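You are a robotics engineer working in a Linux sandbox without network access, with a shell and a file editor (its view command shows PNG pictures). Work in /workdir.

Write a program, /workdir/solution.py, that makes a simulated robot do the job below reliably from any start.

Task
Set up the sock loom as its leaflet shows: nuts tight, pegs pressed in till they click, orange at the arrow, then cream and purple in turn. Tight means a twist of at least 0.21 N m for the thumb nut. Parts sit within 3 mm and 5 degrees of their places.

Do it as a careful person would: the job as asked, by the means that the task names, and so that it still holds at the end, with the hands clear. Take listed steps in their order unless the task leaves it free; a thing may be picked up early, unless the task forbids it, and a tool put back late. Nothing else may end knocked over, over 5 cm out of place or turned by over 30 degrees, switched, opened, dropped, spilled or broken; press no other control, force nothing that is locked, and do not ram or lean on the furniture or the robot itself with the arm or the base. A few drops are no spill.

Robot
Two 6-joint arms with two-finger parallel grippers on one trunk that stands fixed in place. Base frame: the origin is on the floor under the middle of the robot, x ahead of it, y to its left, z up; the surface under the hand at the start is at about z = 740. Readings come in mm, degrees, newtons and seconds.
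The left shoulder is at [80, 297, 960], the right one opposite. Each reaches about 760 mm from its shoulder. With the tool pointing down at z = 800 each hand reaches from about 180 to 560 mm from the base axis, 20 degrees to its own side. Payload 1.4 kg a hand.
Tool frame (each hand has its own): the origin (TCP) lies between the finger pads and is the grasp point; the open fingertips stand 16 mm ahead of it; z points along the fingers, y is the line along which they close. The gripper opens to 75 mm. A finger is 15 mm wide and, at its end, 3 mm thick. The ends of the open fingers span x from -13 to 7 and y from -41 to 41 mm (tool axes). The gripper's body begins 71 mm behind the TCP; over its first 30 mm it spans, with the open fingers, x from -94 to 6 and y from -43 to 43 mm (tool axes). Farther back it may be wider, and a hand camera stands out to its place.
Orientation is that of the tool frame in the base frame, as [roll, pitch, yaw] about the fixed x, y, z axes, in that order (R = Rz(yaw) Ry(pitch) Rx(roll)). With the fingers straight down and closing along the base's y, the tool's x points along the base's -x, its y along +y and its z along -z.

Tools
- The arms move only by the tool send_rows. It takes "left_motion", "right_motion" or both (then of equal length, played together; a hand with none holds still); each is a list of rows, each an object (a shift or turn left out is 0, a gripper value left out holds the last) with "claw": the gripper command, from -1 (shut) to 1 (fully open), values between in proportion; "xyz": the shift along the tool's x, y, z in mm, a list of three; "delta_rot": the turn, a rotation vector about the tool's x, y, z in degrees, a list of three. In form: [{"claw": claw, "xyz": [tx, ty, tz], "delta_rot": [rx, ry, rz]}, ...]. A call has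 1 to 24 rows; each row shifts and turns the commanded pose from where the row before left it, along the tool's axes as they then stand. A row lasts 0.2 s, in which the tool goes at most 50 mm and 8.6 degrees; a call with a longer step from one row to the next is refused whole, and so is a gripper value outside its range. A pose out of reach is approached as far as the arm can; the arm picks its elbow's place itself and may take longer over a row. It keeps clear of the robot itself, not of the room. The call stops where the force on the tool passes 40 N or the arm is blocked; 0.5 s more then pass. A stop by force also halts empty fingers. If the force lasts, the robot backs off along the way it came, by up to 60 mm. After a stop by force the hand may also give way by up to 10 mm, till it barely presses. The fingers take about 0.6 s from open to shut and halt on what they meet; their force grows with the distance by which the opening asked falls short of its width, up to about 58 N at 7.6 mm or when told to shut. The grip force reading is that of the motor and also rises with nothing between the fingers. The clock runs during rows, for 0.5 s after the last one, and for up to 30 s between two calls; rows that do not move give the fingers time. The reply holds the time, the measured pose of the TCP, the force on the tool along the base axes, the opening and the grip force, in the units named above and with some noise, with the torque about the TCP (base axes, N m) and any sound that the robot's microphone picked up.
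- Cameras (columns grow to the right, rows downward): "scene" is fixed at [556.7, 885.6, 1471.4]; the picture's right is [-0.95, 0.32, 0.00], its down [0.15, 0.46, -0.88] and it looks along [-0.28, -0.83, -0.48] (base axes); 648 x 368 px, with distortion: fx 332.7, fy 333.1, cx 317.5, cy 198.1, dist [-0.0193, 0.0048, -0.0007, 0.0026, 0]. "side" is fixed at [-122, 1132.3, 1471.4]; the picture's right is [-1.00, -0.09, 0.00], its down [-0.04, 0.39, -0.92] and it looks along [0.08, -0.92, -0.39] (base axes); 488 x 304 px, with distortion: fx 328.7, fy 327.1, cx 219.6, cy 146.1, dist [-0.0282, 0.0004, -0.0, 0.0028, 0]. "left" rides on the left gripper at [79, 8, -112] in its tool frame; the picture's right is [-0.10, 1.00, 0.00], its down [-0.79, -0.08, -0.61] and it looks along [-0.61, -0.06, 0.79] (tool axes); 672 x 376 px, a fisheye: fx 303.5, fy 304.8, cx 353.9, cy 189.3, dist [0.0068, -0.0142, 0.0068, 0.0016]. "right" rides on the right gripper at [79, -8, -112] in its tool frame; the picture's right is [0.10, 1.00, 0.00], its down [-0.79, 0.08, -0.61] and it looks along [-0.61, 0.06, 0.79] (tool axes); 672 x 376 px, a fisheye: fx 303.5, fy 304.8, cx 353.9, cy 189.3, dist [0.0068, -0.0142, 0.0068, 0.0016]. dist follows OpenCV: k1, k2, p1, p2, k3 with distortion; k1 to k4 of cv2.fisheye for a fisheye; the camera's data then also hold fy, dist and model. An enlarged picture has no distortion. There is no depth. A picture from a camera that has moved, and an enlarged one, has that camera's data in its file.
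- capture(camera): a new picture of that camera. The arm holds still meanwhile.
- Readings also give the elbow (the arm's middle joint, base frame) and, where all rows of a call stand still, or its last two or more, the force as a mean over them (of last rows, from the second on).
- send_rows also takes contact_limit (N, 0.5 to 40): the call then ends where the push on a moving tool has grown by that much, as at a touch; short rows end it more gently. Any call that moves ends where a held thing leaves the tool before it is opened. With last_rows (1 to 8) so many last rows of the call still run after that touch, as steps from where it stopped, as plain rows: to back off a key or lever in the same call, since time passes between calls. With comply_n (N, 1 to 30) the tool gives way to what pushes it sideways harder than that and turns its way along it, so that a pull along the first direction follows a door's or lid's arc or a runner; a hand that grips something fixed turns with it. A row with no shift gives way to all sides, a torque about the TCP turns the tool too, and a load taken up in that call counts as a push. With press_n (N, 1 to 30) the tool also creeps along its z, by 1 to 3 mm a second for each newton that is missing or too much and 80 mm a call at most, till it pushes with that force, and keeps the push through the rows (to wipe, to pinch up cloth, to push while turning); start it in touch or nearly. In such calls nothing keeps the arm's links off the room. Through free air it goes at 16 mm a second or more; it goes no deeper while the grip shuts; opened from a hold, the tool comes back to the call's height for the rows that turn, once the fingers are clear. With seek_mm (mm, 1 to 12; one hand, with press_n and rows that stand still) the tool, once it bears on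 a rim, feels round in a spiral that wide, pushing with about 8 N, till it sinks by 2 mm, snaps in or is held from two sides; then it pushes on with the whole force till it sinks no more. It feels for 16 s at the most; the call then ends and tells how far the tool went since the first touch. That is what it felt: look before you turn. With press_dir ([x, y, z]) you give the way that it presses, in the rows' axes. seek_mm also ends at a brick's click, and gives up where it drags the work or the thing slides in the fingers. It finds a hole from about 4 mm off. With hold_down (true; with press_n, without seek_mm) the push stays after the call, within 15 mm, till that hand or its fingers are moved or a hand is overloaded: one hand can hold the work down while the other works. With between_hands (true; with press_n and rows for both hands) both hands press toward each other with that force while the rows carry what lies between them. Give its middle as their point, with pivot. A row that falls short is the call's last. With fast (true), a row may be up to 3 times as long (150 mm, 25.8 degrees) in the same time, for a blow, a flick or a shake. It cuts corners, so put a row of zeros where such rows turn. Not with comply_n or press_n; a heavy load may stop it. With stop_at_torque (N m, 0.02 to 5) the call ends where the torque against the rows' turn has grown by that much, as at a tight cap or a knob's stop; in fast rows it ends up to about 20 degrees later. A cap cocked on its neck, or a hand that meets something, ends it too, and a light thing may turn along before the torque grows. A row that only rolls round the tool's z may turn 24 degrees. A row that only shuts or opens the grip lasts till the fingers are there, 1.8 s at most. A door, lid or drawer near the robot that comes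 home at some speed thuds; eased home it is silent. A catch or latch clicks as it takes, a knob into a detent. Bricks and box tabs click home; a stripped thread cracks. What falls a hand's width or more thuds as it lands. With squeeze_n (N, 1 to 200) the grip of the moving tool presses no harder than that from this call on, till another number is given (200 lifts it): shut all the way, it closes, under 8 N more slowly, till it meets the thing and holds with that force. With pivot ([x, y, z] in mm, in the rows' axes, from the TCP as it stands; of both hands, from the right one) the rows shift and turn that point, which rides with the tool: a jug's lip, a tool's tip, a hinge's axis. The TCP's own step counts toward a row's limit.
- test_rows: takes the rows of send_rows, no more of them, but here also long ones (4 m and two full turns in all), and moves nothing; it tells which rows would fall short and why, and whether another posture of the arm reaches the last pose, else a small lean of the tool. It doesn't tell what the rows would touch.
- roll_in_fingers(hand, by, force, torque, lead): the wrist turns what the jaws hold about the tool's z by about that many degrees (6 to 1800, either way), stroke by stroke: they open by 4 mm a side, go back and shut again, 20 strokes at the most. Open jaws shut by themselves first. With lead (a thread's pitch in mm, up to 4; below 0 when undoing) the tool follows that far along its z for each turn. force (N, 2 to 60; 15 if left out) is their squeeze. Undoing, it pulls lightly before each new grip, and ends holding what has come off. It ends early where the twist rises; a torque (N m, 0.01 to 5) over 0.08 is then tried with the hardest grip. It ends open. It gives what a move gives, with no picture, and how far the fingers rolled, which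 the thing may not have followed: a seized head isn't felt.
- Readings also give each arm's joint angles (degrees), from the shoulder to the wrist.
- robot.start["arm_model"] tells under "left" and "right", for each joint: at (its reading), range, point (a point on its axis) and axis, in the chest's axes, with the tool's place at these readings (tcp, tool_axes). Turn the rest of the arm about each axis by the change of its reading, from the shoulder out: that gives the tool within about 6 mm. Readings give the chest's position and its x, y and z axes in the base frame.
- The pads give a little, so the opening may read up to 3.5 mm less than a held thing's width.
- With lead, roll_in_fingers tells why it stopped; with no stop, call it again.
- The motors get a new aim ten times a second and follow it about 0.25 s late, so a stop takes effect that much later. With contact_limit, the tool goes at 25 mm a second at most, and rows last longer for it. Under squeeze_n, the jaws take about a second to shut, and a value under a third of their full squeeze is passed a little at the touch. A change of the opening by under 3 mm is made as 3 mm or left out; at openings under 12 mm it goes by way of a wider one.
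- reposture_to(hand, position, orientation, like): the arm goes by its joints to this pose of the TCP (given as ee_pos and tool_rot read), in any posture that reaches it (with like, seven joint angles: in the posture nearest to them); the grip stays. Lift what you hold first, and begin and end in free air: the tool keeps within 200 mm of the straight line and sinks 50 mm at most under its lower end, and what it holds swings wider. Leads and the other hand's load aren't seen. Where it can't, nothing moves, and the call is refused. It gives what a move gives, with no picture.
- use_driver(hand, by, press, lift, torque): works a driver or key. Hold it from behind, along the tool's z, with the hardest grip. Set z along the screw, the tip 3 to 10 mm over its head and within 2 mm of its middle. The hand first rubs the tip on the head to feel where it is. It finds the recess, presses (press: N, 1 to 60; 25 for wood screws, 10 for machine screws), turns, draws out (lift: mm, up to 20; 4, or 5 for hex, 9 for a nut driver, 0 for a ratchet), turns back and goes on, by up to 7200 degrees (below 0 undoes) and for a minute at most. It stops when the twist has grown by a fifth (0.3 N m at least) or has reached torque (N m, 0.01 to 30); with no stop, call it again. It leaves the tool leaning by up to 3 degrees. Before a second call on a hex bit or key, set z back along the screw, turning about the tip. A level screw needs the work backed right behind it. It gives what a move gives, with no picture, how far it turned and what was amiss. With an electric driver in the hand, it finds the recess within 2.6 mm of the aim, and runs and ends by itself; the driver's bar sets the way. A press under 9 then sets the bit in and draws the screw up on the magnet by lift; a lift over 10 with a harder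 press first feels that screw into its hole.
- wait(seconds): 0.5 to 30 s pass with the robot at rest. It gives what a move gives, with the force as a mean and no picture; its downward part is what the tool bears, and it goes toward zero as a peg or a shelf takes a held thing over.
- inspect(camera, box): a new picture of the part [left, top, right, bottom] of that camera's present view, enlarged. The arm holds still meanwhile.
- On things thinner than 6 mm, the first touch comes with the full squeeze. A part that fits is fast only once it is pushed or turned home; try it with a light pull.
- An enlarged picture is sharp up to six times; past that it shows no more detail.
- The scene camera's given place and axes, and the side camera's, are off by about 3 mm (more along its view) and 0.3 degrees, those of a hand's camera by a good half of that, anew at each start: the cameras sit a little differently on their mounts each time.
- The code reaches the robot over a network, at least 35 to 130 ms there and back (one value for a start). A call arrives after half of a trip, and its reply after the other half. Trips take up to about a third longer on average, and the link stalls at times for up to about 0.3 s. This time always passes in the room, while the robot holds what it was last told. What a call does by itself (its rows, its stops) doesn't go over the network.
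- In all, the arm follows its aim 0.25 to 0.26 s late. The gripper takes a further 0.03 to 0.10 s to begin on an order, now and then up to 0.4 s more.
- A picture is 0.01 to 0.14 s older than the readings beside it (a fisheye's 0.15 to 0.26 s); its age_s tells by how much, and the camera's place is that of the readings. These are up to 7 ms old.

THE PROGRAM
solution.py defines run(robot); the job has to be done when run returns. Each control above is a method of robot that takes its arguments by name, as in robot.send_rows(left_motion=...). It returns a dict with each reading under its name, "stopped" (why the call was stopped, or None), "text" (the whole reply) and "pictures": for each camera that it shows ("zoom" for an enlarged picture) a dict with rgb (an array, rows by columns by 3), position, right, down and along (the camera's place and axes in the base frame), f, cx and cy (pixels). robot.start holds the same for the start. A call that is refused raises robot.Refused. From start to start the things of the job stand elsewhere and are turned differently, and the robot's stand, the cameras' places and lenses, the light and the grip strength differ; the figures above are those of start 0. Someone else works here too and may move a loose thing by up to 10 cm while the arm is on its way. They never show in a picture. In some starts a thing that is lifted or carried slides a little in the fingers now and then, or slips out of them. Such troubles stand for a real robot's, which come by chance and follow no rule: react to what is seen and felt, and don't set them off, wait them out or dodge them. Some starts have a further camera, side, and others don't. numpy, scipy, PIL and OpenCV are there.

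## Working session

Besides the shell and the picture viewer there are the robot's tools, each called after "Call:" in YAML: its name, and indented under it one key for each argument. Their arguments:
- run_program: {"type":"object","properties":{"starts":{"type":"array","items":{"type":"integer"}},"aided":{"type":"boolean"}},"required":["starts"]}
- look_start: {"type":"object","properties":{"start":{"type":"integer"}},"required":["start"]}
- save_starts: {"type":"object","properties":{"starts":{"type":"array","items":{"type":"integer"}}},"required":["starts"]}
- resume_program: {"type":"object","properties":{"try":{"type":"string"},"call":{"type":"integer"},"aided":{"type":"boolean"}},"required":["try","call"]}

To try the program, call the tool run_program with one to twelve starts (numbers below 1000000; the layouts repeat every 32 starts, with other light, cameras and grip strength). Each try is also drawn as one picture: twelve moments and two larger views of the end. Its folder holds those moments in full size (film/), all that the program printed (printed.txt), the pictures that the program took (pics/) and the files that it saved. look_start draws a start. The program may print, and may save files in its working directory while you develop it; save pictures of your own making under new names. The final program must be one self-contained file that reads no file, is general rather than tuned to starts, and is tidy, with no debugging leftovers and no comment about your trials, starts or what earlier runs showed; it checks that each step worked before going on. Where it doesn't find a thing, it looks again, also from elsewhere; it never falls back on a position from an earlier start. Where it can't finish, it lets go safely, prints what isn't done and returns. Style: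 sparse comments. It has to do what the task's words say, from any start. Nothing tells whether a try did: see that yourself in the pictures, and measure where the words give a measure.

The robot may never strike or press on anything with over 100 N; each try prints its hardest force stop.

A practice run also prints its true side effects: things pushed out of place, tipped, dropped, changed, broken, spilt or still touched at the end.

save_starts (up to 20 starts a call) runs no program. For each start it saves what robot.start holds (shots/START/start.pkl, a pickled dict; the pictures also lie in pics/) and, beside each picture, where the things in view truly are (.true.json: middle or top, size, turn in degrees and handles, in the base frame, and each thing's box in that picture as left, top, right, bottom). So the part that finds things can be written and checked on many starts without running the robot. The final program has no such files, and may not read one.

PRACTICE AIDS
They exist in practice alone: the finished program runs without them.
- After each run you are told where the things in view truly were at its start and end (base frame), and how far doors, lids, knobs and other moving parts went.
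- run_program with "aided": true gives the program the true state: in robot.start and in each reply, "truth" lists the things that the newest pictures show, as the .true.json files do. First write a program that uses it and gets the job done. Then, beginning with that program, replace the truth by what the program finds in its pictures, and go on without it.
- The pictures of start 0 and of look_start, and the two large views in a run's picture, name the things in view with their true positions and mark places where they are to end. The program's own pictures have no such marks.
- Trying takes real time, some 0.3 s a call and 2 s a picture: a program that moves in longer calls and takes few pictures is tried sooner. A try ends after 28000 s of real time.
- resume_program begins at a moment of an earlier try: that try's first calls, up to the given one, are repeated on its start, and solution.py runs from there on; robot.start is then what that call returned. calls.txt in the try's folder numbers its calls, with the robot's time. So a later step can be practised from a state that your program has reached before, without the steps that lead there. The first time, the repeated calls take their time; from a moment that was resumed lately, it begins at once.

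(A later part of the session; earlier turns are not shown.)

```bash
cd /workdir && cat src/a_kin.py src/b_world.py
```

```text
"""Sets up the sock loom: two bridges, two thumb nuts, then sixteen pegs, in the leaflet's order.

Lengths are mm and angles degrees. The scene frame has the base's axes and its origin under the loom's middle.
"""
import contextlib
import itertools
from collections import namedtuple

import cv2
import numpy as np
from numpy.linalg import norm
from scipy.spatial.transform import Rotation

UP = np.array([0.0, 0.0, 1.0])
DOWN = np.diag([-1.0, 1.0, -1.0])


class Trouble(Exception):
    """A step did not work; the caller looks again and retries."""


def unit(v):
    return np.asarray(v, float) / norm(v, axis=-1, keepdims=True)


def expm(v):
    return Rotation.from_rotvec(v).as_matrix()


def logm(R):
    return Rotation.from_matrix(R).as_rotvec()


def rot(axis, degrees):
    a = np.radians(np.asarray(degrees, float))
    i = 'xyz'.index(axis)
    j, k = (i + 1) % 3, (i + 2) % 3
    R = np.zeros(a.shape + (3, 3))
    R[..., i, i] = 1
    R[..., j, j] = R[..., k, k] = np.cos(a)
    R[..., j, k], R[..., k, j] = -np.sin(a), np.sin(a)
    return R


def apply(R, v):
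    return (R @ np.asarray(v, float)[..., None])[..., 0]


def place(p, R, points):
    return p[..., None, :] + points @ np.swapaxes(R, -1, -2)


def grid(*axes):
    return [g.ravel() for g in np.meshgrid(*[np.asarray(a, float) for a in axes], indexing='ij')]


def heading(v):
    return np.degrees(np.arctan2(v[..., 1], v[..., 0]))


def tool(yaw=0.0, lean=0.0, side=0.0):
    """Fingers down; a lean swings them towards yaw and lowers the camera, side tilts the closing line."""
    return rot('z', yaw) @ rot('x', side) @ rot('y', -np.asarray(lean, float)) @ DOWN


# ---------------------------------------------------------------- kinematics

SIDE = {'left': 1.0, 'right': -1.0}
Q_LO = np.array([-148.0, -88, 20, -88, 2, -118])
Q_HI = np.array([173.0, 118, 175, 88, 178, 118])
TCP = np.array([44.0, 0, 166.3])


def foot(hand):
    return np.array([60.0, 300 * SIDE[hand], 960])


def chain(hand, q):
    s = SIDE[hand]
    R0 = rot('z', -s * q[..., 0])
    R1 = R0 @ rot('y', q[..., 1])
    R2 = R1 @ rot('y', q[..., 2] - 90)
    R3 = R2 @ rot('y', q[..., 3] - 90)
    R4 = R3 @ rot('x', s * (q[..., 4] - 90))
    R = R4 @ rot('z', s * q[..., 5]) @ DOWN
    shoulder = foot(hand) + R0 @ [20.0, 0, 0]
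    elbow = shoulder + R1 @ [0, 0, 264.0]
    wrist = elbow + R2 @ [245.0, 0, 60]
    cuff = wrist + R3 @ [0, 0, -74.0]
    axes = [-s * R0[..., 2], R0[..., 1], R0[..., 1], R0[..., 1], s * R3[..., 0], s * R4[..., 2]]
    return cuff + R @ TCP, R, [foot(hand), shoulder, elbow, wrist, cuff, cuff], axes, (R1, R2, R3)


def fk(hand, q):
    return chain(hand, q)[:2]


def ik(hand, p, R):
    s = SIDE[hand]
    w = p - R @ TCP - foot(hand)
    yaw = heading(w)
    L = rot('z', -yaw) @ R @ DOWN
    pitch = np.arctan2(L[..., 0, 2], L[..., 2, 2])
    tilt = np.degrees(-np.arcsin(np.clip(L[..., 1, 2], -1, 1)))
    roll = np.degrees(np.arctan2(L[..., 1, 0], L[..., 1, 1]))
    x = np.hypot(w[..., 0], w[..., 1]) - 20 + 74 * np.sin(pitch)
    z = w[..., 2] + 74 * np.cos(pitch)
    upper, fore, d = 264.0, np.hypot(245, 60), np.hypot(x, z)
    bend = np.arccos(np.clip((d * d - upper ** 2 - fore ** 2) / (2 * upper * fore), -1, 1))
    q1 = np.degrees(np.arctan2(x, z) - np.arctan2(fore * np.sin(bend), upper + fore * np.cos(bend)))
    q2 = np.degrees(bend + np.arctan2(60, 245))
    return np.stack([-s * yaw, q1, q2, np.degrees(pitch) - q1 - q2 + 180, 90 + s * tilt, s * roll], -1)


def gravity(hand, q):
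    _, R, (_, shoulder, elbow, wrist, cuff, _), axes, _ = chain(hand, q)
    masses = [(1.2, (shoulder + elbow) / 2, 1), (1.0, (elbow + wrist) / 2, 2), (0.4, (wrist + cuff) / 2, 3),
              (0.9, cuff + R @ [10, 0, 50.0], 5)]
    torque = np.zeros(np.shape(q))
    for j, at in enumerate((shoulder, elbow, wrist, cuff, cuff), 1):
        arm = sum(0.0098 * mass * (centre - at) for mass, centre, last in masses if last >= j)
        torque[..., j] = arm[..., 0] * axes[j][..., 1] - arm[..., 1] * axes[j][..., 0]
    return torque


# The read pose is off the true one by joint errors (offset, sine, cosine, sag) and small link errors.
Q_MID = np.array([15.0, 35, 85, 50, 90, 0])
LOOM_GUESS = np.array([490.0, -140, 0])
ERROR_SD = np.r_[2.5, 1.5, 1.0, 0.01, 2.5, 2.5, 1.5, 0.4, 3.0, 2.5, 1.5, 0.5, 3.0, 2.0, 1.5, 1.2, 2.5, 1.0, 1.5, 2.0,
                 3.0, 0.3, 0.3, 2.0, 120, 120, 5, [0.7] * 3, [1.5] * 3, [0.3] * 3, [2.0] * 9]
ORIGIN, AT_TOOL = slice(24, 27), slice(30, 33)
BOARD_DRIFT = np.r_[np.zeros(24), 0.35, 0.35, 0, 0, 0, 0.03, np.zeros(15)]


def true_pose(hand, q, errors):
    a = np.radians(q - Q_MID)
    terms = np.stack([np.ones_like(a), np.sin(a), np.cos(a) - 1, gravity(hand, q)], -1)
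    shape = errors.shape[:-1]
    shift, lean, at_tool, twist, *at_links = np.moveaxis(errors[..., 24:].reshape(shape + (7, 3)), -2, 0)
    p, R, _, _, links = chain(hand, q + (terms * errors[..., :24].reshape(shape + (6, 4))).sum(-1))
    p = p + apply(R, at_tool) + sum(apply(L, d) for L, d in zip(links, at_links))
    lean = expm(np.radians(lean))
    return apply(lean, p - foot(hand)) + foot(hand) + shift - LOOM_GUESS, lean @ R @ expm(np.radians(twist))


# ---------------------------------------------------------------- the kit and the hand

TABLE_Z, MAT_Z, PLATE_Z, RACK_Z, RAIL_Z, STUD_Z = 740.0, 751.0, 759.0, 763.0, 771.0, 785.0


def mirrored(x0, x1, y0, y1, top):
    return [(x0, x1, y0, y1, top), (x0, x1, -y1, -y0, top)]


MAT = (-198.7, 138.9, -409, 409, MAT_Z)
RACKS = mirrored(-165.4, 113.4, 255, 340, RACK_Z)
RAILS = [(-50, -22, -140, 140, RAIL_Z), (22, 50, -140, 140, RAIL_Z)]
PLATES = mirrored(-50, 50, 140, 205, PLATE_Z) + mirrored(-22, 22, 107, 140, PLATE_Z)
BRACKETS = mirrored(-58, -30, 186, 213, PLATE_Z) + mirrored(30, 58, 186, 213, PLATE_Z)
GROUND = np.array([(-240, 500, -900, 450, TABLE_Z), MAT] + RACKS + RAILS + PLATES + BRACKETS, float)
BACKDROP = np.array([(168, 500, -450, 330, 815), (192, 500, -130, 330, 1080)], float)
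STUDS = np.array([(0, 173, STUD_Z), (0, -173, STUD_Z)])
RAIL_HOLES = np.array([(x, y, RAIL_Z) for x in (-33, 33) for y in range(90, -91, -30)])
RACK_HOLES = np.array([(x + 68 * k, s * y, RACK_Z) for s in (1, -1) for x, y in ((-145, 275), (-111, 320)) for k in range(4)])
HOLES = np.vstack([RAIL_HOLES, RACK_HOLES])


def lathe(*profile):
    t = np.radians(np.arange(0, 360, 15))
    return np.vstack([np.c_[r * np.cos(t), r * np.sin(t), np.full(len(t), z)] for z, r in profile])


def block(x0, x1, y0, y1, top, bottom):
    return np.stack(grid((x0, x1), (y0, y1), (bottom, top)), -1)


# Convex pieces. A peg's origin is its head's middle, with z towards the head; a bridge's is the top of its stud hole,
# with x towards its peg hole; a nut's is the middle of its top.
PEG_TIP, PEG_COLLAR, HEAD, HOLE_SPAN = -45.8, -35.8, 6.5, 54.0
SHAPES = {
    'peg': [lathe((PEG_TIP, 3), (-44.6, 4.05), (PEG_COLLAR, 4.05)), lathe((PEG_COLLAR, 7.5), (-33.3, 7.5), (-31.3, 5.85)),
            lathe((-31.3, 5.85), (-6.3, 5.5)), lathe((-6.3, 5.5), (-3.8, HEAD), (3.7, HEAD), (5.6, 4.2), (6.2, 0.3))],
    'bridge': [block(-26, 66, -21.5, 21.5, 0, -12)],
    'nut': [lathe((-10, 13.85), (0, 13.85))]}


def beads(start, end, radius, count):
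    return np.c_[np.linspace(start, end, count), np.full(count, radius)]


BEADS = {
    'peg': np.vstack([beads((0, 0, 0), (0, 0, -34), 7.2, 2), beads((0, 0, -7), (0, 0, -27), 5.8, 5), beads((0, 0, -42), 0, 4, 1)]),
    'bridge': np.vstack([beads((-20, y, -6), (60, y, -6), 6.5, 11) for y in (-15, 0, 15)]),
    'nut': np.c_[lathe((-7.5, 7))[::3], np.full(8, 7.5)]}


class Thing:
    def __init__(self, kind, colour, p, R, score=1.0, seen=1.0, refused=()):
        self.kind, self.colour, self.p, self.R = kind, colour, np.array(p, float), R
        self.score, self.seen, self.refused, self.fixed = score, seen, refused, False

    def moved(self, p, R):
        return Thing(self.kind, self.colour, p, R, self.score, self.seen, self.refused)

    def swung(self, degrees):
        return self.moved(self.p, rot('y', degrees) @ self.R)

    def carried(self, p, R):
        return self.moved(p + R @ self.p, R @ self.R)

    def within(self, p, R):
        return self.moved(R.T @ (self.p - p), R.T @ self.R)

    def standing(self):
        return self.kind == 'peg' and self.R[2, 2] > 0.8

    def at(self, *local):
        return self.p + self.R @ local

    def middle(self):
        return self.at(*{'peg': (0, 0, -19.8), 'bridge': (20, 0, -6), 'nut': (0, 0, -7)}[self.kind])

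    def foot(self):
        return self.at(0, 0, {'peg': PEG_TIP, 'bridge': -12, 'nut': -15}[self.kind])

    def beads(self):
        return np.c_[place(self.p, self.R, BEADS[self.kind][:, :3]), BEADS[self.kind][:, 3]]


def floor_at(P):
    x, y = P[..., :1], P[..., 1:2]
    over = (x >= GROUND[:, 0]) & (x <= GROUND[:, 1]) & (y >= GROUND[:, 2]) & (y <= GROUND[:, 3])
    return np.where(over, GROUND[:, 4], TABLE_Z).max(-1)


def on_table(P, inset):
    return (P[..., 0] > -240 + inset) & (P[..., 0] < 172 - inset) & (P[..., 1] > -520 + inset) & (P[..., 1] < 450 - inset)


def rim(x0, x1, y0, y1, top):
    """Points along the free edges of a box's top, each with its outward normal."""
    corners = np.array([(x0, y0, top), (x1, y0, top), (x1, y1, top), (x0, y1, top)])
    for a, b in zip(corners, np.roll(corners, -1, 0)):
        out = np.cross(unit(b - a), UP)
        yield from (np.r_[P, out] for P in np.linspace(a, b, int(norm(b - a) / 8) + 2)[1:-1] if floor_at(P + 3 * out) < top)


EDGES = np.array([edge for box in RACKS + RAILS + PLATES[:2] + [MAT] for edge in rim(*box)])


def box_gap(P, boxes):
    x, y, z = P[..., :1], P[..., 1:2], P[..., 2:]
    d = [np.maximum(boxes[:, 0] - x, x - boxes[:, 1]), np.maximum(boxes[:, 2] - y, y - boxes[:, 3]), z - boxes[:, 4]]
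    outside = np.sqrt(sum(np.maximum(v, 0) ** 2 for v in d))
    return (outside + np.minimum(np.maximum(np.maximum(d[0], d[1]), d[2]), 0)).min(-1)


def bead_gap(P, things):
    studs = [beads(s - 3 * UP, s - 19 * UP, 3.5, 5) for s in STUDS]
    spheres = np.vstack(studs + [t.beads() for t in things])
    gap = np.full(P.shape[:-1], 40.0)
    low = P[..., 2] < spheres[:, 2].max() + 47
    if low.any():
        Q = P[low]
        near = spheres[np.all((spheres[:, :2] > Q[:, :2].min(0) - 47) & (spheres[:, :2] < Q[:, :2].max(0) + 47), 1)]
        squares = (Q ** 2).sum(1)[:, None] - 2 * Q @ near[:, :3].T + (near[:, :3] ** 2).sum(1)
        gap[low] = (np.sqrt(np.abs(squares)) - near[:, 3]).min(1, initial=40.0)
    return gap


def finger(heights):
    """Corners of the finger's cross-sections, with y measured outwards from its pad."""
    z = np.asarray(heights, float)
    back = np.interp(z, (-60, -51, -46, -33, 0, 16), (-97, -97, -75, -50, -20, -7))
    thick = np.interp(z, (-50, -12, 0, 16), (22, 7, 4.7, 2.5))
    return np.vstack([np.c_[6 + (back - 6) * a, thick * b, z] for a in (0, 0.5, 1) for b in (0, 1)])


FINGER = finger((16, 11, 5, -2, -10, -21, -33, -46, -55))
HOUSING = np.vstack([block(-97, 6, -45, 45, -58, -100), block(-45, 6, -20, 20, -62, -100), block(73, 96, -20, 20, -103, -127)])


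FINGER_OUTLINE = np.array([(6.3, 7.2, -13.7), (6.3, 5, -1.7), (6.3, 2.3, 14.3), (6.3, 0, 14.3), (-6.9, 0, 14.3), (-19.6, 0, -1.7)])


def hand_points(opening):
    sides = np.repeat([1, -1, 0], [len(FINGER), len(FINGER), len(HOUSING)])
    return np.vstack([FINGER, FINGER * [1, -1, 1], HOUSING]) + np.multiply.outer(opening, np.outer(sides, [0, 0.5, 0]))


def camera_mount(hand):
    s = SIDE[hand]
    axes = np.array([[-0.0975 * s, 0.9952, 0], [-0.7867, -0.077 * s, -0.6126], [-0.6097, -0.0597 * s, 0.7903]])
    return np.array([79.05, 7.77 * s, -112.4]), expm(logm(axes.T))
```

```bash
cd /workdir && cat src/e_arm.py
```

```text
# ---------------------------------------------------------------- arms

BAND = np.array([0.45, 1.2, 1.05, 0.9, 1.0, 0.8])
LAG = np.array([0.42, 0.07, 0.05, 0.06, 0.17, 0.12])
STIFFNESS = np.array([80.0, 80, 80, 10, 10, 10])
JITTER = np.array([0.1, 0.13, 0.13, 0.13, 0.15, 0.15])
SLOP = np.array([0.07, 0.05, 0.05, 0.08, 0.12, 0.15])
SUBSETS = np.array([[k >> j & 1 for j in range(6)] for k in range(1, 64)], bool)
WIDE = (170, 20, 540, 300)
CLEAR_FIT = 0.7
PARK = np.array([-25.0, -8, 100, 72, 90, 0])


def to_rows(P, R):
    back = R[:-1].transpose(0, 2, 1)
    shifts, turns = apply(back, np.diff(P, axis=0)), np.degrees(logm(back @ R[1:]))
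    return [{'xyz': s.tolist(), 'delta_rot': t.tolist()} for s, t in zip(shifts, turns)]


class Arm:
    """One arm: learns its own errors from pictures, and leads each joint's command by its friction band."""

    def __init__(self, robot, hand, things):
        self.robot, self.hand, self.things = robot, hand, things
        self.errors, self.cov = np.zeros(len(ERROR_SD)), np.diag(ERROR_SD ** 2)
        self.slop = np.zeros(6)
        self.edge = np.array([-BAND, BAND]) * (1 + LAG)
        self.mount = camera_mount(hand)
        self.cmd, self.held, self.heard, self.tint = None, None, '', np.zeros(2)
        self.read(robot.start)

    def read(self, reply):
        h = self.hand
        q = ik(h, np.array(reply[h + '_ee_pos']), Rotation.from_euler('xyz', reply[h + '_tool_rot'], degrees=True).as_matrix())
        coarse = np.delete(np.array(reply[h + '_joint angles'], float), 2)
        self.motor = q if np.all(np.abs(q - coarse) < 0.5) else coarse
        self.q = self.motor if self.cmd is None else self.motor + LAG * np.clip(self.motor - self.cmd, -BAND, BAND)
        self.opening, self.twist = reply[h + '_width'], reply[h + '_torque'][2]
        self.heard += ' '.join(line for line in reply['text'].split('\n') if 'heard' in line)
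        return reply

    def pose(self, q=None):
        return true_pose(self.hand, (self.q if q is None else q) + self.slop, self.errors)

    def joints(self, p, R):
        q = np.broadcast_to(self.q, np.shape(p)[:-1] + (6,))
        for _ in range(5):
            (true_p, true_R), (read_p, read_R) = self.pose(q), fk(self.hand, q)
            turn = read_R @ np.swapaxes(true_R, -1, -2)
            q = ik(self.hand, read_p + apply(turn, p - true_p), turn @ R)
        return q

    def base(self):
        return foot(self.hand) + self.errors[ORIGIN] - LOOM_GUESS

    def margin(self, q):
        return np.minimum((q - Q_LO) * [1, 1, 0.5, 1, 1, 1], Q_HI - q).min(-1)

    def clearance(self, p, R, opening=None):
        P = place(p, R, hand_points(self.opening if opening is None else opening))
        x, y, _ = self.errors[ORIGIN] - LOOM_GUESS
        tall = np.vstack([BACKDROP, (x - 200, x + 180, y - 440, y + 440, 893)])
        return np.minimum(np.minimum(box_gap(P, GROUND), box_gap(P, tall) - 8), bead_gap(P, self.things)).min(-1)

    def load_clearance(self, p, R):
        if self.held is None:
            return np.full(np.shape(p)[:-1], np.inf)
        spheres = self.held.beads()
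        P = place(p, R, spheres[:, :3])
        return (np.minimum(box_gap(P, np.vstack([GROUND, BACKDROP])), bead_gap(P, self.things)) - spheres[:, 3]).min(-1)

    # -- moving

    def sync(self):
        """Makes the commanded pose the measured one; where that is refused, the two are close already."""
        p, R = fk(self.hand, self.motor)
        self.cmd = self.motor.copy()
        angles = Rotation.from_matrix(R).as_euler('xyz', degrees=True)
        with contextlib.suppress(self.robot.Refused):
            self.read(self.robot.reposture_to(hand=self.hand, position=p.tolist(), orientation=angles.tolist()))

    def play(self, commands, rest=3, claw=None, learn=False, slack=7, **options):
        commands = np.vstack([self.cmd, commands])
        fine, before = [self.cmd], self.q
        for a, b in zip(commands, commands[1:]):
            trial = to_rows(*fk(self.hand, np.linspace(a, b, 9)))
            pace = 8 * max(max(norm(row['xyz']) / 42, norm(row['delta_rot']) / 8.2) for row in trial)
            fine += list(np.linspace(a, b, int(max(pace, np.abs(b - a).max() / 12)) + 2)[1:])
        fine = np.array(fine + [commands[-1]] * rest)
        rows = to_rows(*fk(self.hand, fine))
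        if claw is not None:
            rows[0]['claw'] = float(np.clip(claw / 37.5 - 1, -1, 1))
        for i in range(0, len(rows), 24):
            reply = self.robot.send_rows(**{self.hand + '_motion': rows[i:i + 24]}, **options)
            self.cmd = fine[min(i + 24, len(rows))]
            self.read(reply)
            if reply['stopped']:
                self.cmd = self.motor.copy()
                raise Trouble(reply['stopped'])
            if 'out of reach' in reply['text']:
                self.sync()
                raise Trouble('the pose is out of reach')
        lead, moved = self.cmd - self.q, self.q - before
        if np.abs(lead).max() > slack:
            self.sync()
            raise Trouble('the arm fell short of its aim')
        for edge, way in zip(self.edge, (-1, 1)):
            free = (moved * way > 0.25) & (lead * way > 0.4 * BAND) & (lead * way < 2 * BAND)
            edge += 0.3 * learn * free * (lead - edge)

    def follow(self, path, strain=0.0, **options):
        lead, last, commands = np.clip(self.cmd - self.q, *1.3 * self.edge), self.q, []
        for q, extra in zip(path, np.broadcast_to(strain, np.shape(path))):
            moving = np.abs(q - last) > 0.15
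            lead = np.where(moving, np.where(q > last, self.edge[1], self.edge[0]), lead)
            last = np.where(moving, q, last)
            commands.append(np.clip(last + lead + extra, Q_LO - [0, 0, 3, 0, 0, 0], Q_HI))
        self.play(commands, learn=not np.any(strain), **options)

    def line(self, p, R=None, step=15, **options):
        p0, R0 = self.pose()
        turn = np.zeros(3) if R is None else logm(R0.T @ R)
        count = int(max(norm(p - p0) / step, np.degrees(norm(turn)) / 6)) + 1
        t = np.arange(1, count + 1)[:, None] / count
        self.follow(self.joints(p0 + (p - p0) * t, R0 @ expm(turn * t)), **options)

    def raised(self, q, height):
        p, R = self.pose(q)
        up = self.joints(p + height * UP, R)
        return up if self.margin(up) > 0 else q - np.array([0, 1, 0, -0.4, 0, 0]) * height / 7

    def travel(self, goal, **options):
        """Goes to these joint angles on the lowest way that keeps the hand and its load clear."""
        def room(path):
            p, R = self.pose(path)
            return np.minimum(self.clearance(p, R), self.load_clearance(p, R))

        best, t = None, np.linspace(0, 1, 16)[:, None]
        ends = np.minimum(room(np.array([self.q, goal])), 14)
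        for first, second in ((0, 0), (25, 0), (0, 25), (25, 25), (60, 25), (25, 60), (60, 60), (110, 110), (170, 170)):
            way = [self.q, self.raised(self.q, first), self.raised(goal, second), goal]
            path = np.vstack([a + (b - a) * t for a, b in zip(way, way[1:])])
            wanted = np.minimum(14, (ends - 2 + 0.8 * norm(path[:, None] - [self.q, goal], axis=2)).min(1))
            spare = (room(path) - wanted).min()
            if best is None or spare > best[0]:
                best = spare, [q for q, used in zip(way[1:], (first, second, True)) if used]
            if spare > 0:
                break
        self.follow(best[1], **options)

    def miss(self, p, R, point):
        now_p, now_R = self.pose()
        return np.r_[p + R @ point - now_p - now_R @ point, np.degrees(logm(R @ now_R.T))]

    def settle(self, p, R, point=np.zeros(3), tol=0.8, weights=(1, 1, 1, 0.4, 0.4, 0.4), tries=6):
        """Nudges as few joints as will do until the tool's point is within tol of its goal."""
        weights = np.array(weights, float)
        for _ in range(tries):
            miss = self.miss(p, R, point) * weights
            if norm(miss[:3]) < tol and norm(miss[3:]) < 1.5 * tol:
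                break
            P, A = self.pose(self.q + 0.1 * np.eye(7, 6, -1))
            P = P + A @ point
            J = np.hstack([P[1:] - P[0], np.degrees(logm(A[1:] @ A[0].T))]).T * 10 * weights[:, None]
            B = J * SUBSETS[:, None]
            back = B.transpose(0, 2, 1)
            steps = apply(np.linalg.inv(back @ B + 0.01 * np.eye(6)), back @ miss)
            lead = self.cmd - self.q
            taut = lead * np.sign(steps) > 0.55 * BAND
            scatter = ((B * (JITTER * np.where(taut, 1.0, 1.5))[:, None]) ** 2).sum((1, 2))
            cost = ((miss - steps @ J.T) ** 2).sum(1) + scatter
            k = cost.argmin()
            if cost[k] > miss @ miss:
                break
            edge = np.where(steps[k] > 0, self.edge[1], self.edge[0])
            edge = np.where(taut[k], np.where(np.abs(steps[k]) < 0.6, lead, (lead + edge) / 2), edge).clip(*1.3 * self.edge)
            count = int(np.abs(J @ steps[k])[:3].max() / 6) + 1
            t = np.arange(1, count + 1)[:, None] / count
            self.play(np.where(SUBSETS[k], self.q + edge + steps[k] * t, self.cmd), rest=2, learn=True)
        return self.miss(p, R, point)

    def strain(self, point, force, torque=np.zeros(3)):
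        """How far the commands must lead the joints for the tool's point to bear this force and torque."""
        p, R, pivots, axes, _ = chain(self.hand, self.motor)
        moments = [a @ (np.cross(p + R @ point - at, force) / 1000 + torque) for at, a in zip(pivots, axes)]
        return np.degrees(np.array(moments) / STIFFNESS)

    def push(self, point, force):
        lead = self.strain(point, -force * UP)
        self.play([self.motor + lead + np.clip(lead / 0.5, -1, 1) * BAND], rest=2, slack=40)

    def rise(self, height, step=6):
        self.line(self.pose()[0] + height * UP, step=step)

    def grip(self, opening, squeeze=200):
        self.play([self.cmd], rest=1, claw=opening, squeeze_n=squeeze)

    def tip(self):
        p, R = self.pose()
        return p + R @ self.held.foot()

    def upright(self, R):
        """The orientation nearest to R in which the held thing's axis is vertical."""
        axis = R @ self.held.R[:, 2]
        return expm(unit(np.cross(axis, UP) + 1e-9) * np.arccos(min(axis[2], 1.0))) @ R

    # -- looking

    def picture(self, box):
        reply = self.robot.inspect(camera=self.hand, box=[int(v) for v in box])
        return View(reply['pictures']['zoom'], self.mount, self.opening)

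    def look(self):
        view = self.picture(WIDE)
        self.locate(view)
        self.tint = view.balance(self.tint)
        return view

    def zoom(self, points, pad=12):
        """An enlarged view of these points of the scene, placed as the last look placed the arm."""
        p, R = self.pose()
        lens = self.robot.start['pictures'][self.hand]
        X = ((points - p) @ R - self.mount[0]) @ self.mount[1]
        off = norm(X[:, :2], axis=1, keepdims=True) + 1e-9
        uv = X[:, :2] / off * np.arctan2(off, X[:, 2:]) * lens['f'] + [lens['cx'], lens['cy']]
        half = np.maximum(np.ptp(uv, axis=0) / 2 + pad * lens['f'] / X[:, 2].min(), (50, 40))
        middle = (uv.min(0) + uv.max(0)) / 2
        box = np.clip(np.r_[middle - half, middle + half], 0, lens['rgb'].shape[1::-1] * 2)
        view = self.picture(box.astype(int))
        view.pos, view.axes = p + R @ self.mount[0], R @ self.mount[1]
        view.balance(self.tint)
        return view

    def measure(self, swings=(0,), depth_sd=0.2, view=None):
        """Finds how the held thing lies in the fingers, trying it swung by these angles about the closing line."""
        (p, R), held = self.pose(), self.held
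        sides = np.radians((0, 7, -7) if len(swings) > 1 and held.kind == 'peg' else (0,))
        guesses = [held.moved(held.p, expm(np.cross(held.R[:, 2], [0, side, 0])) @ held.R).swung(swing).carried(p, R)
                   for swing in swings for side in sides]
        view = view or self.zoom(np.vstack([guess.beads()[:, :3] for guess in guesses]), 14)
        sight = unit(held.p - self.mount[0])
        shifts = R @ (2 * np.eye(3) + (depth_sd - 2) * np.outer(sight, sight))
        turns = R * ((4, 12, 4) if held.kind == 'peg' else (2, 4, 2))
        found = max((trace(view, guess, shifts, turns, (5, 3, 1.5, 0.8, 0.5, 0.4)) for guess in guesses), key=lambda t: t.score)
        if found.score > CLEAR_FIT:
            self.held = found.within(p, R)
        return found.score

    def comes_free(self):
        """Lifts the load a little and tells whether the loom, which lies loose, stayed behind."""
        before = self.look()
        P = self.tip() * [1, 1, 0] + np.stack(grid(range(-60, 61), range(-60, 61), [RAIL_Z]), -1)
        spheres = self.held.carried(*self.pose()).beads()
        beside = (norm(before.project(P)[:, None] - before.project(spheres[:, :3]), axis=2).min(1) > 11 * before.scale(self.tip()))
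        self.rise(8, step=2)
        after = self.picture(WIDE)
        p, R = self.pose()
        after.pos, after.axes = p + R @ self.mount[0], R @ self.mount[1]
        P = P[beside & before.sees(P) & after.sees(P) & (box_gap(P, np.array(RAILS, float)) < 4)]
        old, new = (cv2.GaussianBlur(np.hypot(*np.gradient(np.log(view.rgb + 14).mean(2))), (0, 0), 2) for view in (before, after))
        stayed, followed = (np.abs(sample(new, view.project(P)) - sample(old, before.project(P))).sum() for view in (after, before))
        return stayed <= 1.1 * followed

    def locate(self, view):
        """Places the view by the kit's holes and corrects the arm's errors with it (iterated Kalman update)."""
        count = len(self.errors)
        prior = np.r_[self.errors, np.zeros(6)]
        cov = np.diag(np.r_[np.zeros(count), SLOP ** 2])
        cov[:count, :count] = self.cov + np.diag(BOARD_DRIFT ** 2)

        def linearise(x):
            X = x + 0.01 * np.eye(count + 7, count + 6, -1)
            p, R = true_pose(self.hand, self.q + X[:, count:], X[:, :count])
            pos, axes = p + R @ self.mount[0], R @ self.mount[1]
            view.pos, view.axes = pos[0], axes[0]
            return np.hstack([pos[1:] - pos[0], logm(axes[1:] @ axes[0].T)]).T / 0.01

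        G, x = linearise(prior), prior
        spots, post = dark_spots(view), G @ cov @ G.T
        score, pairs = match_holes(view, 2 * post, spots)
        if len(spots) >= 5 and 2 * len(pairs) < len(spots):
            shoved = cov + np.diag(np.r_[40 * BOARD_DRIFT, np.zeros(6)] ** 2)
            other = match_holes(view, G @ shoved @ G.T, spots)
            if other[0] > score + 15 and len(other[1]) >= 5:
                cov, (score, pairs) = shoved, other
        seen, holes = np.array(pairs if score > 12 else [], int).reshape(-1, 2).T
        for reach in (0, 0, 0, 0, 4, 2.5, 1.2, 0.8):
            J, r = hole_misfit(view, spots[seen, :2], HOLES[holes])
            Je, re = edge_misfit(view, post, reach) if reach else (J[:0], r[:0])
            C, d, step = G @ cov @ G.T, G @ (x - prior), np.zeros(6)
            for width in (2 * reach, reach, reach / 2, 0):
                weight = 1 / (1 + ((re - Je @ step) / max(width, 0.6)) ** 2) ** 2
                A, b = J.T @ J + Je.T * weight @ Je, J.T @ r + Je.T * weight @ re
                pull = np.linalg.solve(np.eye(6) + A @ C, b + A @ d)
                step = C @ pull - d
            x, gain = prior + cov @ G.T @ pull, np.linalg.solve(np.eye(6) + A @ C, A)
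            post, shrink = C - C @ gain @ C, cov @ G.T @ gain @ G @ cov
            G = linearise(x)
        view.holes, view.edges, view.cov = len(holes), int(weight.sum()), post
        self.errors, self.slop, self.cov = x[:count], x[count:], (cov - (shrink + shrink.T) / 2)[:count, :count]

    def align_camera(self, views):
        """Finds where the camera sits on its mount from the outline of the open fingers, which all views share."""
        slopes = [np.hypot(*np.gradient(np.log(view.rgb + 14).mean(2))) * 2 for view in views]
        edges = np.median([slope / (slope + 0.2) for slope in slopes], 0).astype(np.float32)
        side = np.vstack([np.linspace(a, b, 8)[1:-1] for a, b in zip(FINGER_OUTLINE, FINGER_OUTLINE[1:])]) + [0, self.opening / 2, 0]
        points, view, shift = np.vstack([side, side * [1, -1, 1]]), views[0], np.zeros(3)
        view.pos, view.axes = self.mount
        for step in (1.2, 0.4, 0.12):
            trials = shift + step * np.stack(grid(*[range(-4, 5)] * 3), -1)
            shift = trials[sample(edges, view.project(points - trials[:, None])).mean(1).argmax()]
        self.mount = self.mount[0] + shift, self.mount[1]
        self.errors[AT_TOOL] -= shift

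    def viewpoint(self, target, distance, rng):
        yaw, lean, side = grid(np.arange(-135, 136, 15), np.arange(-24, 49, 8), (-30, -15, 0, 15, 30))
        R = tool(yaw, lean, side)
        sight = unit([-0.3, 0, 1])
        p = target - R @ (self.mount[0] + distance * sight)
        q = self.joints(p, R)
        slant = np.degrees(np.arccos(-(R @ sight)[:, 2]))
        cost = slant + 0.1 * np.abs(q - self.q).max(1) + 0.2 * np.abs(side) + rng.uniform(0, 5, len(q))
        order = [k for k in np.argsort(cost) if self.margin(q[k]) > 4][:150]
        clear = np.nonzero(self.clearance(p[order], R[order]) > 16)[0] if order else []
        return q[order[clear[0]]] if len(clear) else None

    def calibrate(self):
        s = SIDE[self.hand]
        views = []
        for x, y in ((-70, 190), (-70, 110), (-130, 220), (-30, 260), (-130, 120)):
            self.line(np.array([x, s * y, 950.0]), tool(0, 10), step=40)
            views.append(self.look())
            if views[-1].holes >= 7:
                break
        else:
            raise Trouble('the loom is not to be seen')
        for (x, y, z), yaw, lean, side in (((-40, 130, 880), -40, 25, 0), ((-70, 260, 870), 10, 10, 15), ((-10, 240, 870), 60, 30, -10)):
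            q = self.joints(np.array([x, s * y, z], float), tool(s * yaw, lean, s * side))
            self.travel(np.clip(q, Q_LO + [0, 0, 15, 3, 3, 3], Q_HI - 3))
            views.append(self.look())
        self.align_camera(views)
```

```bash
cd /workdir && cat src/f_plan.py
```

```text
# ---------------------------------------------------------------- planning

LEANS = np.arange(-45.0, 66, 5)
PEG_LEANS = np.arange(-5.0, 51, 5)
PEG_PAD = np.array([0.0, 0, 9])
WALLS = np.array([edge for box in RACKS + RAILS[:1] + [MAT] for edge in list(rim(*box))[::3]
                  if min(floor_at(edge[:3] - 2 * edge[3:] + d * np.cross(UP, edge[3:])) for d in (-12, 12)) == box[4]
                  and floor_at(edge[:3] + 3 * edge[3:]) < box[4] - 10 and on_table(edge[:3], 20)])
Grasp = namedtuple('Grasp', 'p R opening twist by_head cost')


def penalty(value, bad, good):
    return np.where(value < bad, np.inf, 10 * ramp(value, good, bad) ** 2)


def effort(arm, p, R, opening, lifts=(4, 12, 26), stretch=1.3):
    """The cost of lowering the hand to each of these poses; endless where it is out of reach or blocked."""
    cost = np.full(len(p), np.inf)
    ok = np.nonzero(norm((p - apply(R, TCP) - arm.base())[:, :2], axis=1) < 620)[0]
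    if len(ok):
        q = arm.joints(p[ok], R[ok])
        margin = np.minimum(arm.margin(q), arm.margin(arm.joints(p[ok] + 25 * UP, R[ok])) + 2)
        cost[ok] = np.maximum(penalty(margin, 2, 12), stretch * penalty(q[:, 2], 36, 82))
    gap, opening = np.full(len(p), np.inf), np.broadcast_to(opening, len(p))
    for lift in (None,) + lifts:
        ok = np.nonzero(np.isfinite(cost) & (gap > 0.3))[0]
        for k in np.split(ok, range(150, len(ok), 150)) if len(ok) else ():
            found = arm.clearance(p[k] + (lift or 0) * UP, R[k], opening[k])
            gap[k] = np.minimum(gap[k], 3.5 + 2 * found if lift is None else found)
    return cost + penalty(gap, 0.3, 4.5)


def pad_point(lean, height, shift=0.0):
    """The spot on the pads that lies this high above the fingertips' lowest corner."""
    x = np.interp(lean, (-45, 0, 45), (-6, -0.5, 1.9)) + shift
    a = np.radians(lean)
    return np.stack([x, 0 * x, 16 - (height - np.where(lean > 0, 6 - x, x + 7) * np.abs(np.sin(a))) / np.cos(a)], -1)


def swing(held):
    """The lean of the tool at which the held peg hangs straight down."""
    return np.degrees(np.arctan2(-held.R[0, 2], -held.R[2, 2]))


def grasps(thing, direct):
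    """Ways to take the thing: those from which it can be fitted, or all. A twisted one turns it as the fingers shut."""
    frame, centre, around = thing.R, thing.p, range(-180, 180, 15)
    if thing.standing():
        rows = [grid([0], around, [0], PEG_LEANS, [0], (23, 31), [8], [0])]
    elif thing.kind == 'peg':
        across = unit(np.cross(thing.R[:, 2], UP))
        frame = np.array([-thing.R[:, 2], across, np.cross(across, thing.R[:, 2])]).T
        rows = [grid([0], (0, 180), [0], LEANS, (-10, 0, 10), (20, 27), (5.8, 4.4), [0])]
        if not direct:
            rows += [grid((15, 23), (0, 180), (-35, -20, 0, 20, 35), LEANS[::2], [0], (19, 26, 38), (6, 4.4), [0]),
                     grid([19.8], (90, -90), [0], LEANS, [0], (59, 67), (6, 4.4), (-3, 0, 3))]
    elif thing.kind == 'bridge':
        centre = thing.at(0, 0, -6)
        rows = [grid((-6, 4, 14, 24), (0, 180), [0], LEANS, [0], (51, 60), (4.5, 3), [0])]
        if not direct:
            rows += [grid((-10, 5, 20, 35, 50), (0, 180), (-35, -20, 0, 20, 35), LEANS[::2], [0], (51, 60, 75), (4.5, 3), [0])]
    else:
        centre = thing.at(0, 0, -5)
        rows = [grid([0], around, [0], LEANS[4:-2], [0], (36, 45), [6.5], [0])]
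    along, yaw, twist, lean, side, opening, height, shift = np.hstack(rows)
    R = frame @ tool(yaw + twist, lean, side)
    pad = pad_point(lean, height - opening / 2 * np.abs(np.sin(np.radians(side))), shift)
    if thing.standing():
        pad[:] = PEG_PAD
    cost = ((lean - 10) / 25) ** 2 + 0.25 * np.abs(side) + 1.5 * (height.max() - height) + (twist / 12) ** 2 + 0.4 * np.abs(shift)
    p = centre + along[:, None] * frame[:, 0] - apply(R, pad)
    return Grasp(p, R, opening, twist, (along == 0) & (thing.kind == 'peg'), cost)


def some(grasp, which):
    return Grasp(*(values[which] for values in grasp))


def apart(grasp, p, R):
    """How unlike the pose each grasp is; 1 is about 10 mm or 10 degrees."""
    return norm(grasp.p - p, axis=-1) / 10 + norm(grasp.R - R, axis=(-2, -1)) * 4


def in_hand(thing, grasp):
    turn = rot('z', grasp.twist)
    middle = grasp.p + grasp.R @ PEG_PAD
    return thing.moved(middle + turn @ (thing.p - middle), turn @ thing.R).within(grasp.p, grasp.R)


def lever(R, head):
    """How far a peg held by its head stands out sideways from the wrist."""
    return norm(apply(R, TCP + head + 74 * UP)[..., :2], axis=-1)


def insertions(arm, holes, head, leans):
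    """Costs and yaws, by hole and lean, of pressing in a peg held by its head; a long lever strains the wrist."""
    k, lean, off = grid(range(len(holes)), leans, range(-60, 61, 12))
    hole = np.array(holes)[k.astype(int)]
    yaw = heading(hole - arm.base()) + off
    R = tool(yaw, lean)
    cost = effort(arm, hole - PEG_COLLAR * UP - apply(R, head), R, 25, (0, 14)) + (lever(R, head) / 55) ** 2 + (off / 40) ** 2
    cost, yaw = (v.reshape(len(holes), len(leans), -1) for v in (cost + penalty(lean, -12, 10), yaw))
    return cost.min(2), np.take_along_axis(yaw, cost.argmin(2)[..., None], 2)[..., 0]


def swipe_costs(costs):
    """Costs by lean where the lean comes from a swipe, and so is some degrees off."""
    padded = np.pad(costs, 1, constant_values=np.inf)
    return costs + 0.5 * np.minimum(np.maximum(padded[:-2], padded[2:]) - np.minimum(costs, 99), 12).clip(0)


def seatings(kind, stud):
    """Poses, with costs, in which a bridge or nut may be set onto a stud."""
    if kind == 'bridge':
        return [(stud - 14 * UP + 0.38 * tilt * UP, rot('y', -tilt) @ rot('z', -90 * np.sign(stud[1])), 0.8 * tilt) for tilt in (0, 3, 6, 9)]
    return [(stud + 7 * UP, rot('z', yaw), 0.0) for yaw in range(0, 360, 30)]


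def fitter(arm, colour, places):
    """Gives the function that tells the cost of getting a thing from each grasp into the best of these places."""
    def rigid(thing, grasp):
        costs = []
        for p, R, cost in (seating for stud in places for seating in seatings(thing.kind, stud)):
            turn = R @ thing.R.T
            costs.append(cost + effort(arm, p + (grasp.p - thing.p) @ turn.T, turn @ grasp.R, grasp.opening, (4, 14)))
        return np.min(costs, 0)

    def swung(thing, grasp):
        way = -thing.R[:, 2] @ grasp.R
        b = np.degrees(np.arctan2(way[:, 0], way[:, 2]))
        as_is = np.interp(b, PEG_LEANS, by_lean.clip(0, 999), 999, 999)
        swiped = (swipe_costs(by_lean) + 4 + (np.abs(b[:, None] - PEG_LEANS) / 50) ** 2).min(1)
        return np.minimum(np.where(as_is < 99, as_is, np.inf), swiped + penalty(np.minimum(b + 100, 112 - b), 0, 30))

    if colour not in PEG_COLOURS:
        return rigid
    by_lean = insertions(arm, places, PEG_PAD, PEG_LEANS)[0].min(0)
    return swung


def strokes(arm, top):
    """The longest run of hand poses in which the arm can turn a nut clockwise, and the pads' spot on it."""
    best, yaws = (0, None, None), heading(top - arm.base()) + np.arange(110, -111, -10)
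    for lean in range(0, 41, 5):
        R, pad = tool(yaws, lean), pad_point(lean, 6.5)
        fine = np.r_[False, effort(arm, top - 5 * UP - R @ pad, R, 42, (4,), 0.7) < 6, False]
        for start, end in np.nonzero(np.diff(fine))[0].reshape(-1, 2):
            merit = min(end - start - 1, 18) * (1 - lean / 70)
            if merit > best[0]:
                best = merit, R[start:end], pad
    return best


def plan_swipe(arm, goal):
    """A path on which a wall swings the lightly held peg towards the goal lean; returns it with the swing it gives."""
    b = swing(arm.held)
    s = np.sign(goal - b)
    k, lean = grid(range(len(WALLS)), np.arange(-60, 66, 5))
    first, last = s * (lean - b), np.maximum(s * (lean - goal), -22)
    k, lean, first, last = (v[(first < 56) & (first > last + 2) & (first > -10)] for v in (k.astype(int), lean, first, last))
    tip, out = WALLS[k, :3] - 8 * UP, WALLS[k, 3:]
    R = tool(heading(-s * out), lean)

    def hand(angle, pick=slice(None)):
        a = np.radians(angle)[:, None]
        off = np.where(a > 0, 4 * np.cos(a), 4 / np.cos(a) - 7 * np.tan(a))
        return tip[pick] + (off - PEG_TIP * np.sin(a)) * out[pick] - PEG_TIP * np.cos(a) * UP - R[pick] @ arm.held.p

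    room = np.min([bead_gap(tip + d * out + 0.6 * d * UP, arm.things) for d in (4, 16, 28)], 0)
    cost = penalty(room, 9, 16) + (first.clip(30) - 30) ** 2 / 120 + 0.25 * (last - s * (lean - goal)) + (last.clip(None, 0) / 14) ** 2
    cost += 3 * (tip[:, 2] < MAT_Z) + norm(tip - arm.pose()[0], axis=1) / 150
    for p in (hand(first) + 7 * out, hand(last), hand((first + last) / 2)):
        ok = np.isfinite(cost)
        cost[ok] += effort(arm, p[ok], R[ok], 26, (0,)) / 2
    if not np.isfinite(cost).any():
        raise Trouble('no wall is in reach to swing the peg against')
    k = cost.argmin()
    angles = np.linspace(first[k], last[k], int((first[k] - last[k]) / 5) + 2)
    return hand(angles, k), R[k], out[k], lean[k] - s * last[k] - b


def resting(held, by_head):
    """An orientation of the tool for laying the thing down, and the thing's pose in the hand once it lies."""
    if held.kind != 'peg':
        return held.R.T, held
    if abs(held.R[1, 2]) > 0.7:
        return tool(0, 20), held
    b = swing(held)
    way = 1 if b < 5 else -1
    lean = b + 90 * way
    if by_head:
        lean = np.clip(15, *sorted((lean, b + 45 * way)))
    return tool(0, lean), held.swung(lean - 90 * way - b)


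def rests(arm, held, by_head, opening):
    """Free spots on the mat where the arm can lay down what it holds: costs, hand poses and the thing as it lies."""
    R, held = resting(held, by_head)
    spots = np.vstack([np.stack(grid(range(-175, -79, 24), range(-216, 217, 27), [MAT_Z]), -1),
                       np.stack(grid((-150, -100, -50, 0), (-375, 375), [MAT_Z]), -1),
                       np.stack(grid([95], range(-216, 217, 54), [MAT_Z]), -1)])
    k, yaw = grid(range(len(spots)), range(0, 360, 20))
    R = rot('z', yaw) @ R
    p = spots[k.astype(int)] - apply(R, held.middle())
    spheres = held.beads()
    P = place(p, R, spheres[:, :3])
    lift = np.maximum(MAT_Z + 0.3 - (P[..., 2] - spheres[:, 3]).min(1), MAT_Z + 0.8 - place(p, R, hand_points(opening))[..., 2].min(1))
    p, P = p + lift[:, None] * UP, P + lift[:, None, None] * UP
    room = (np.minimum(box_gap(P, GROUND[2:]), bead_gap(P, arm.things)) - spheres[:, 3]).min(1)
    room = np.minimum(room, np.minimum(P[..., 0].min(1) - MAT[0], MAT[3] - np.abs(P[..., 1]).max(1)))
    cost = penalty(room, 5, 20) / 2
    ok = np.isfinite(cost)
    cost[ok] += effort(arm, p[ok], R[ok], opening)
    return cost, p, R, held
```

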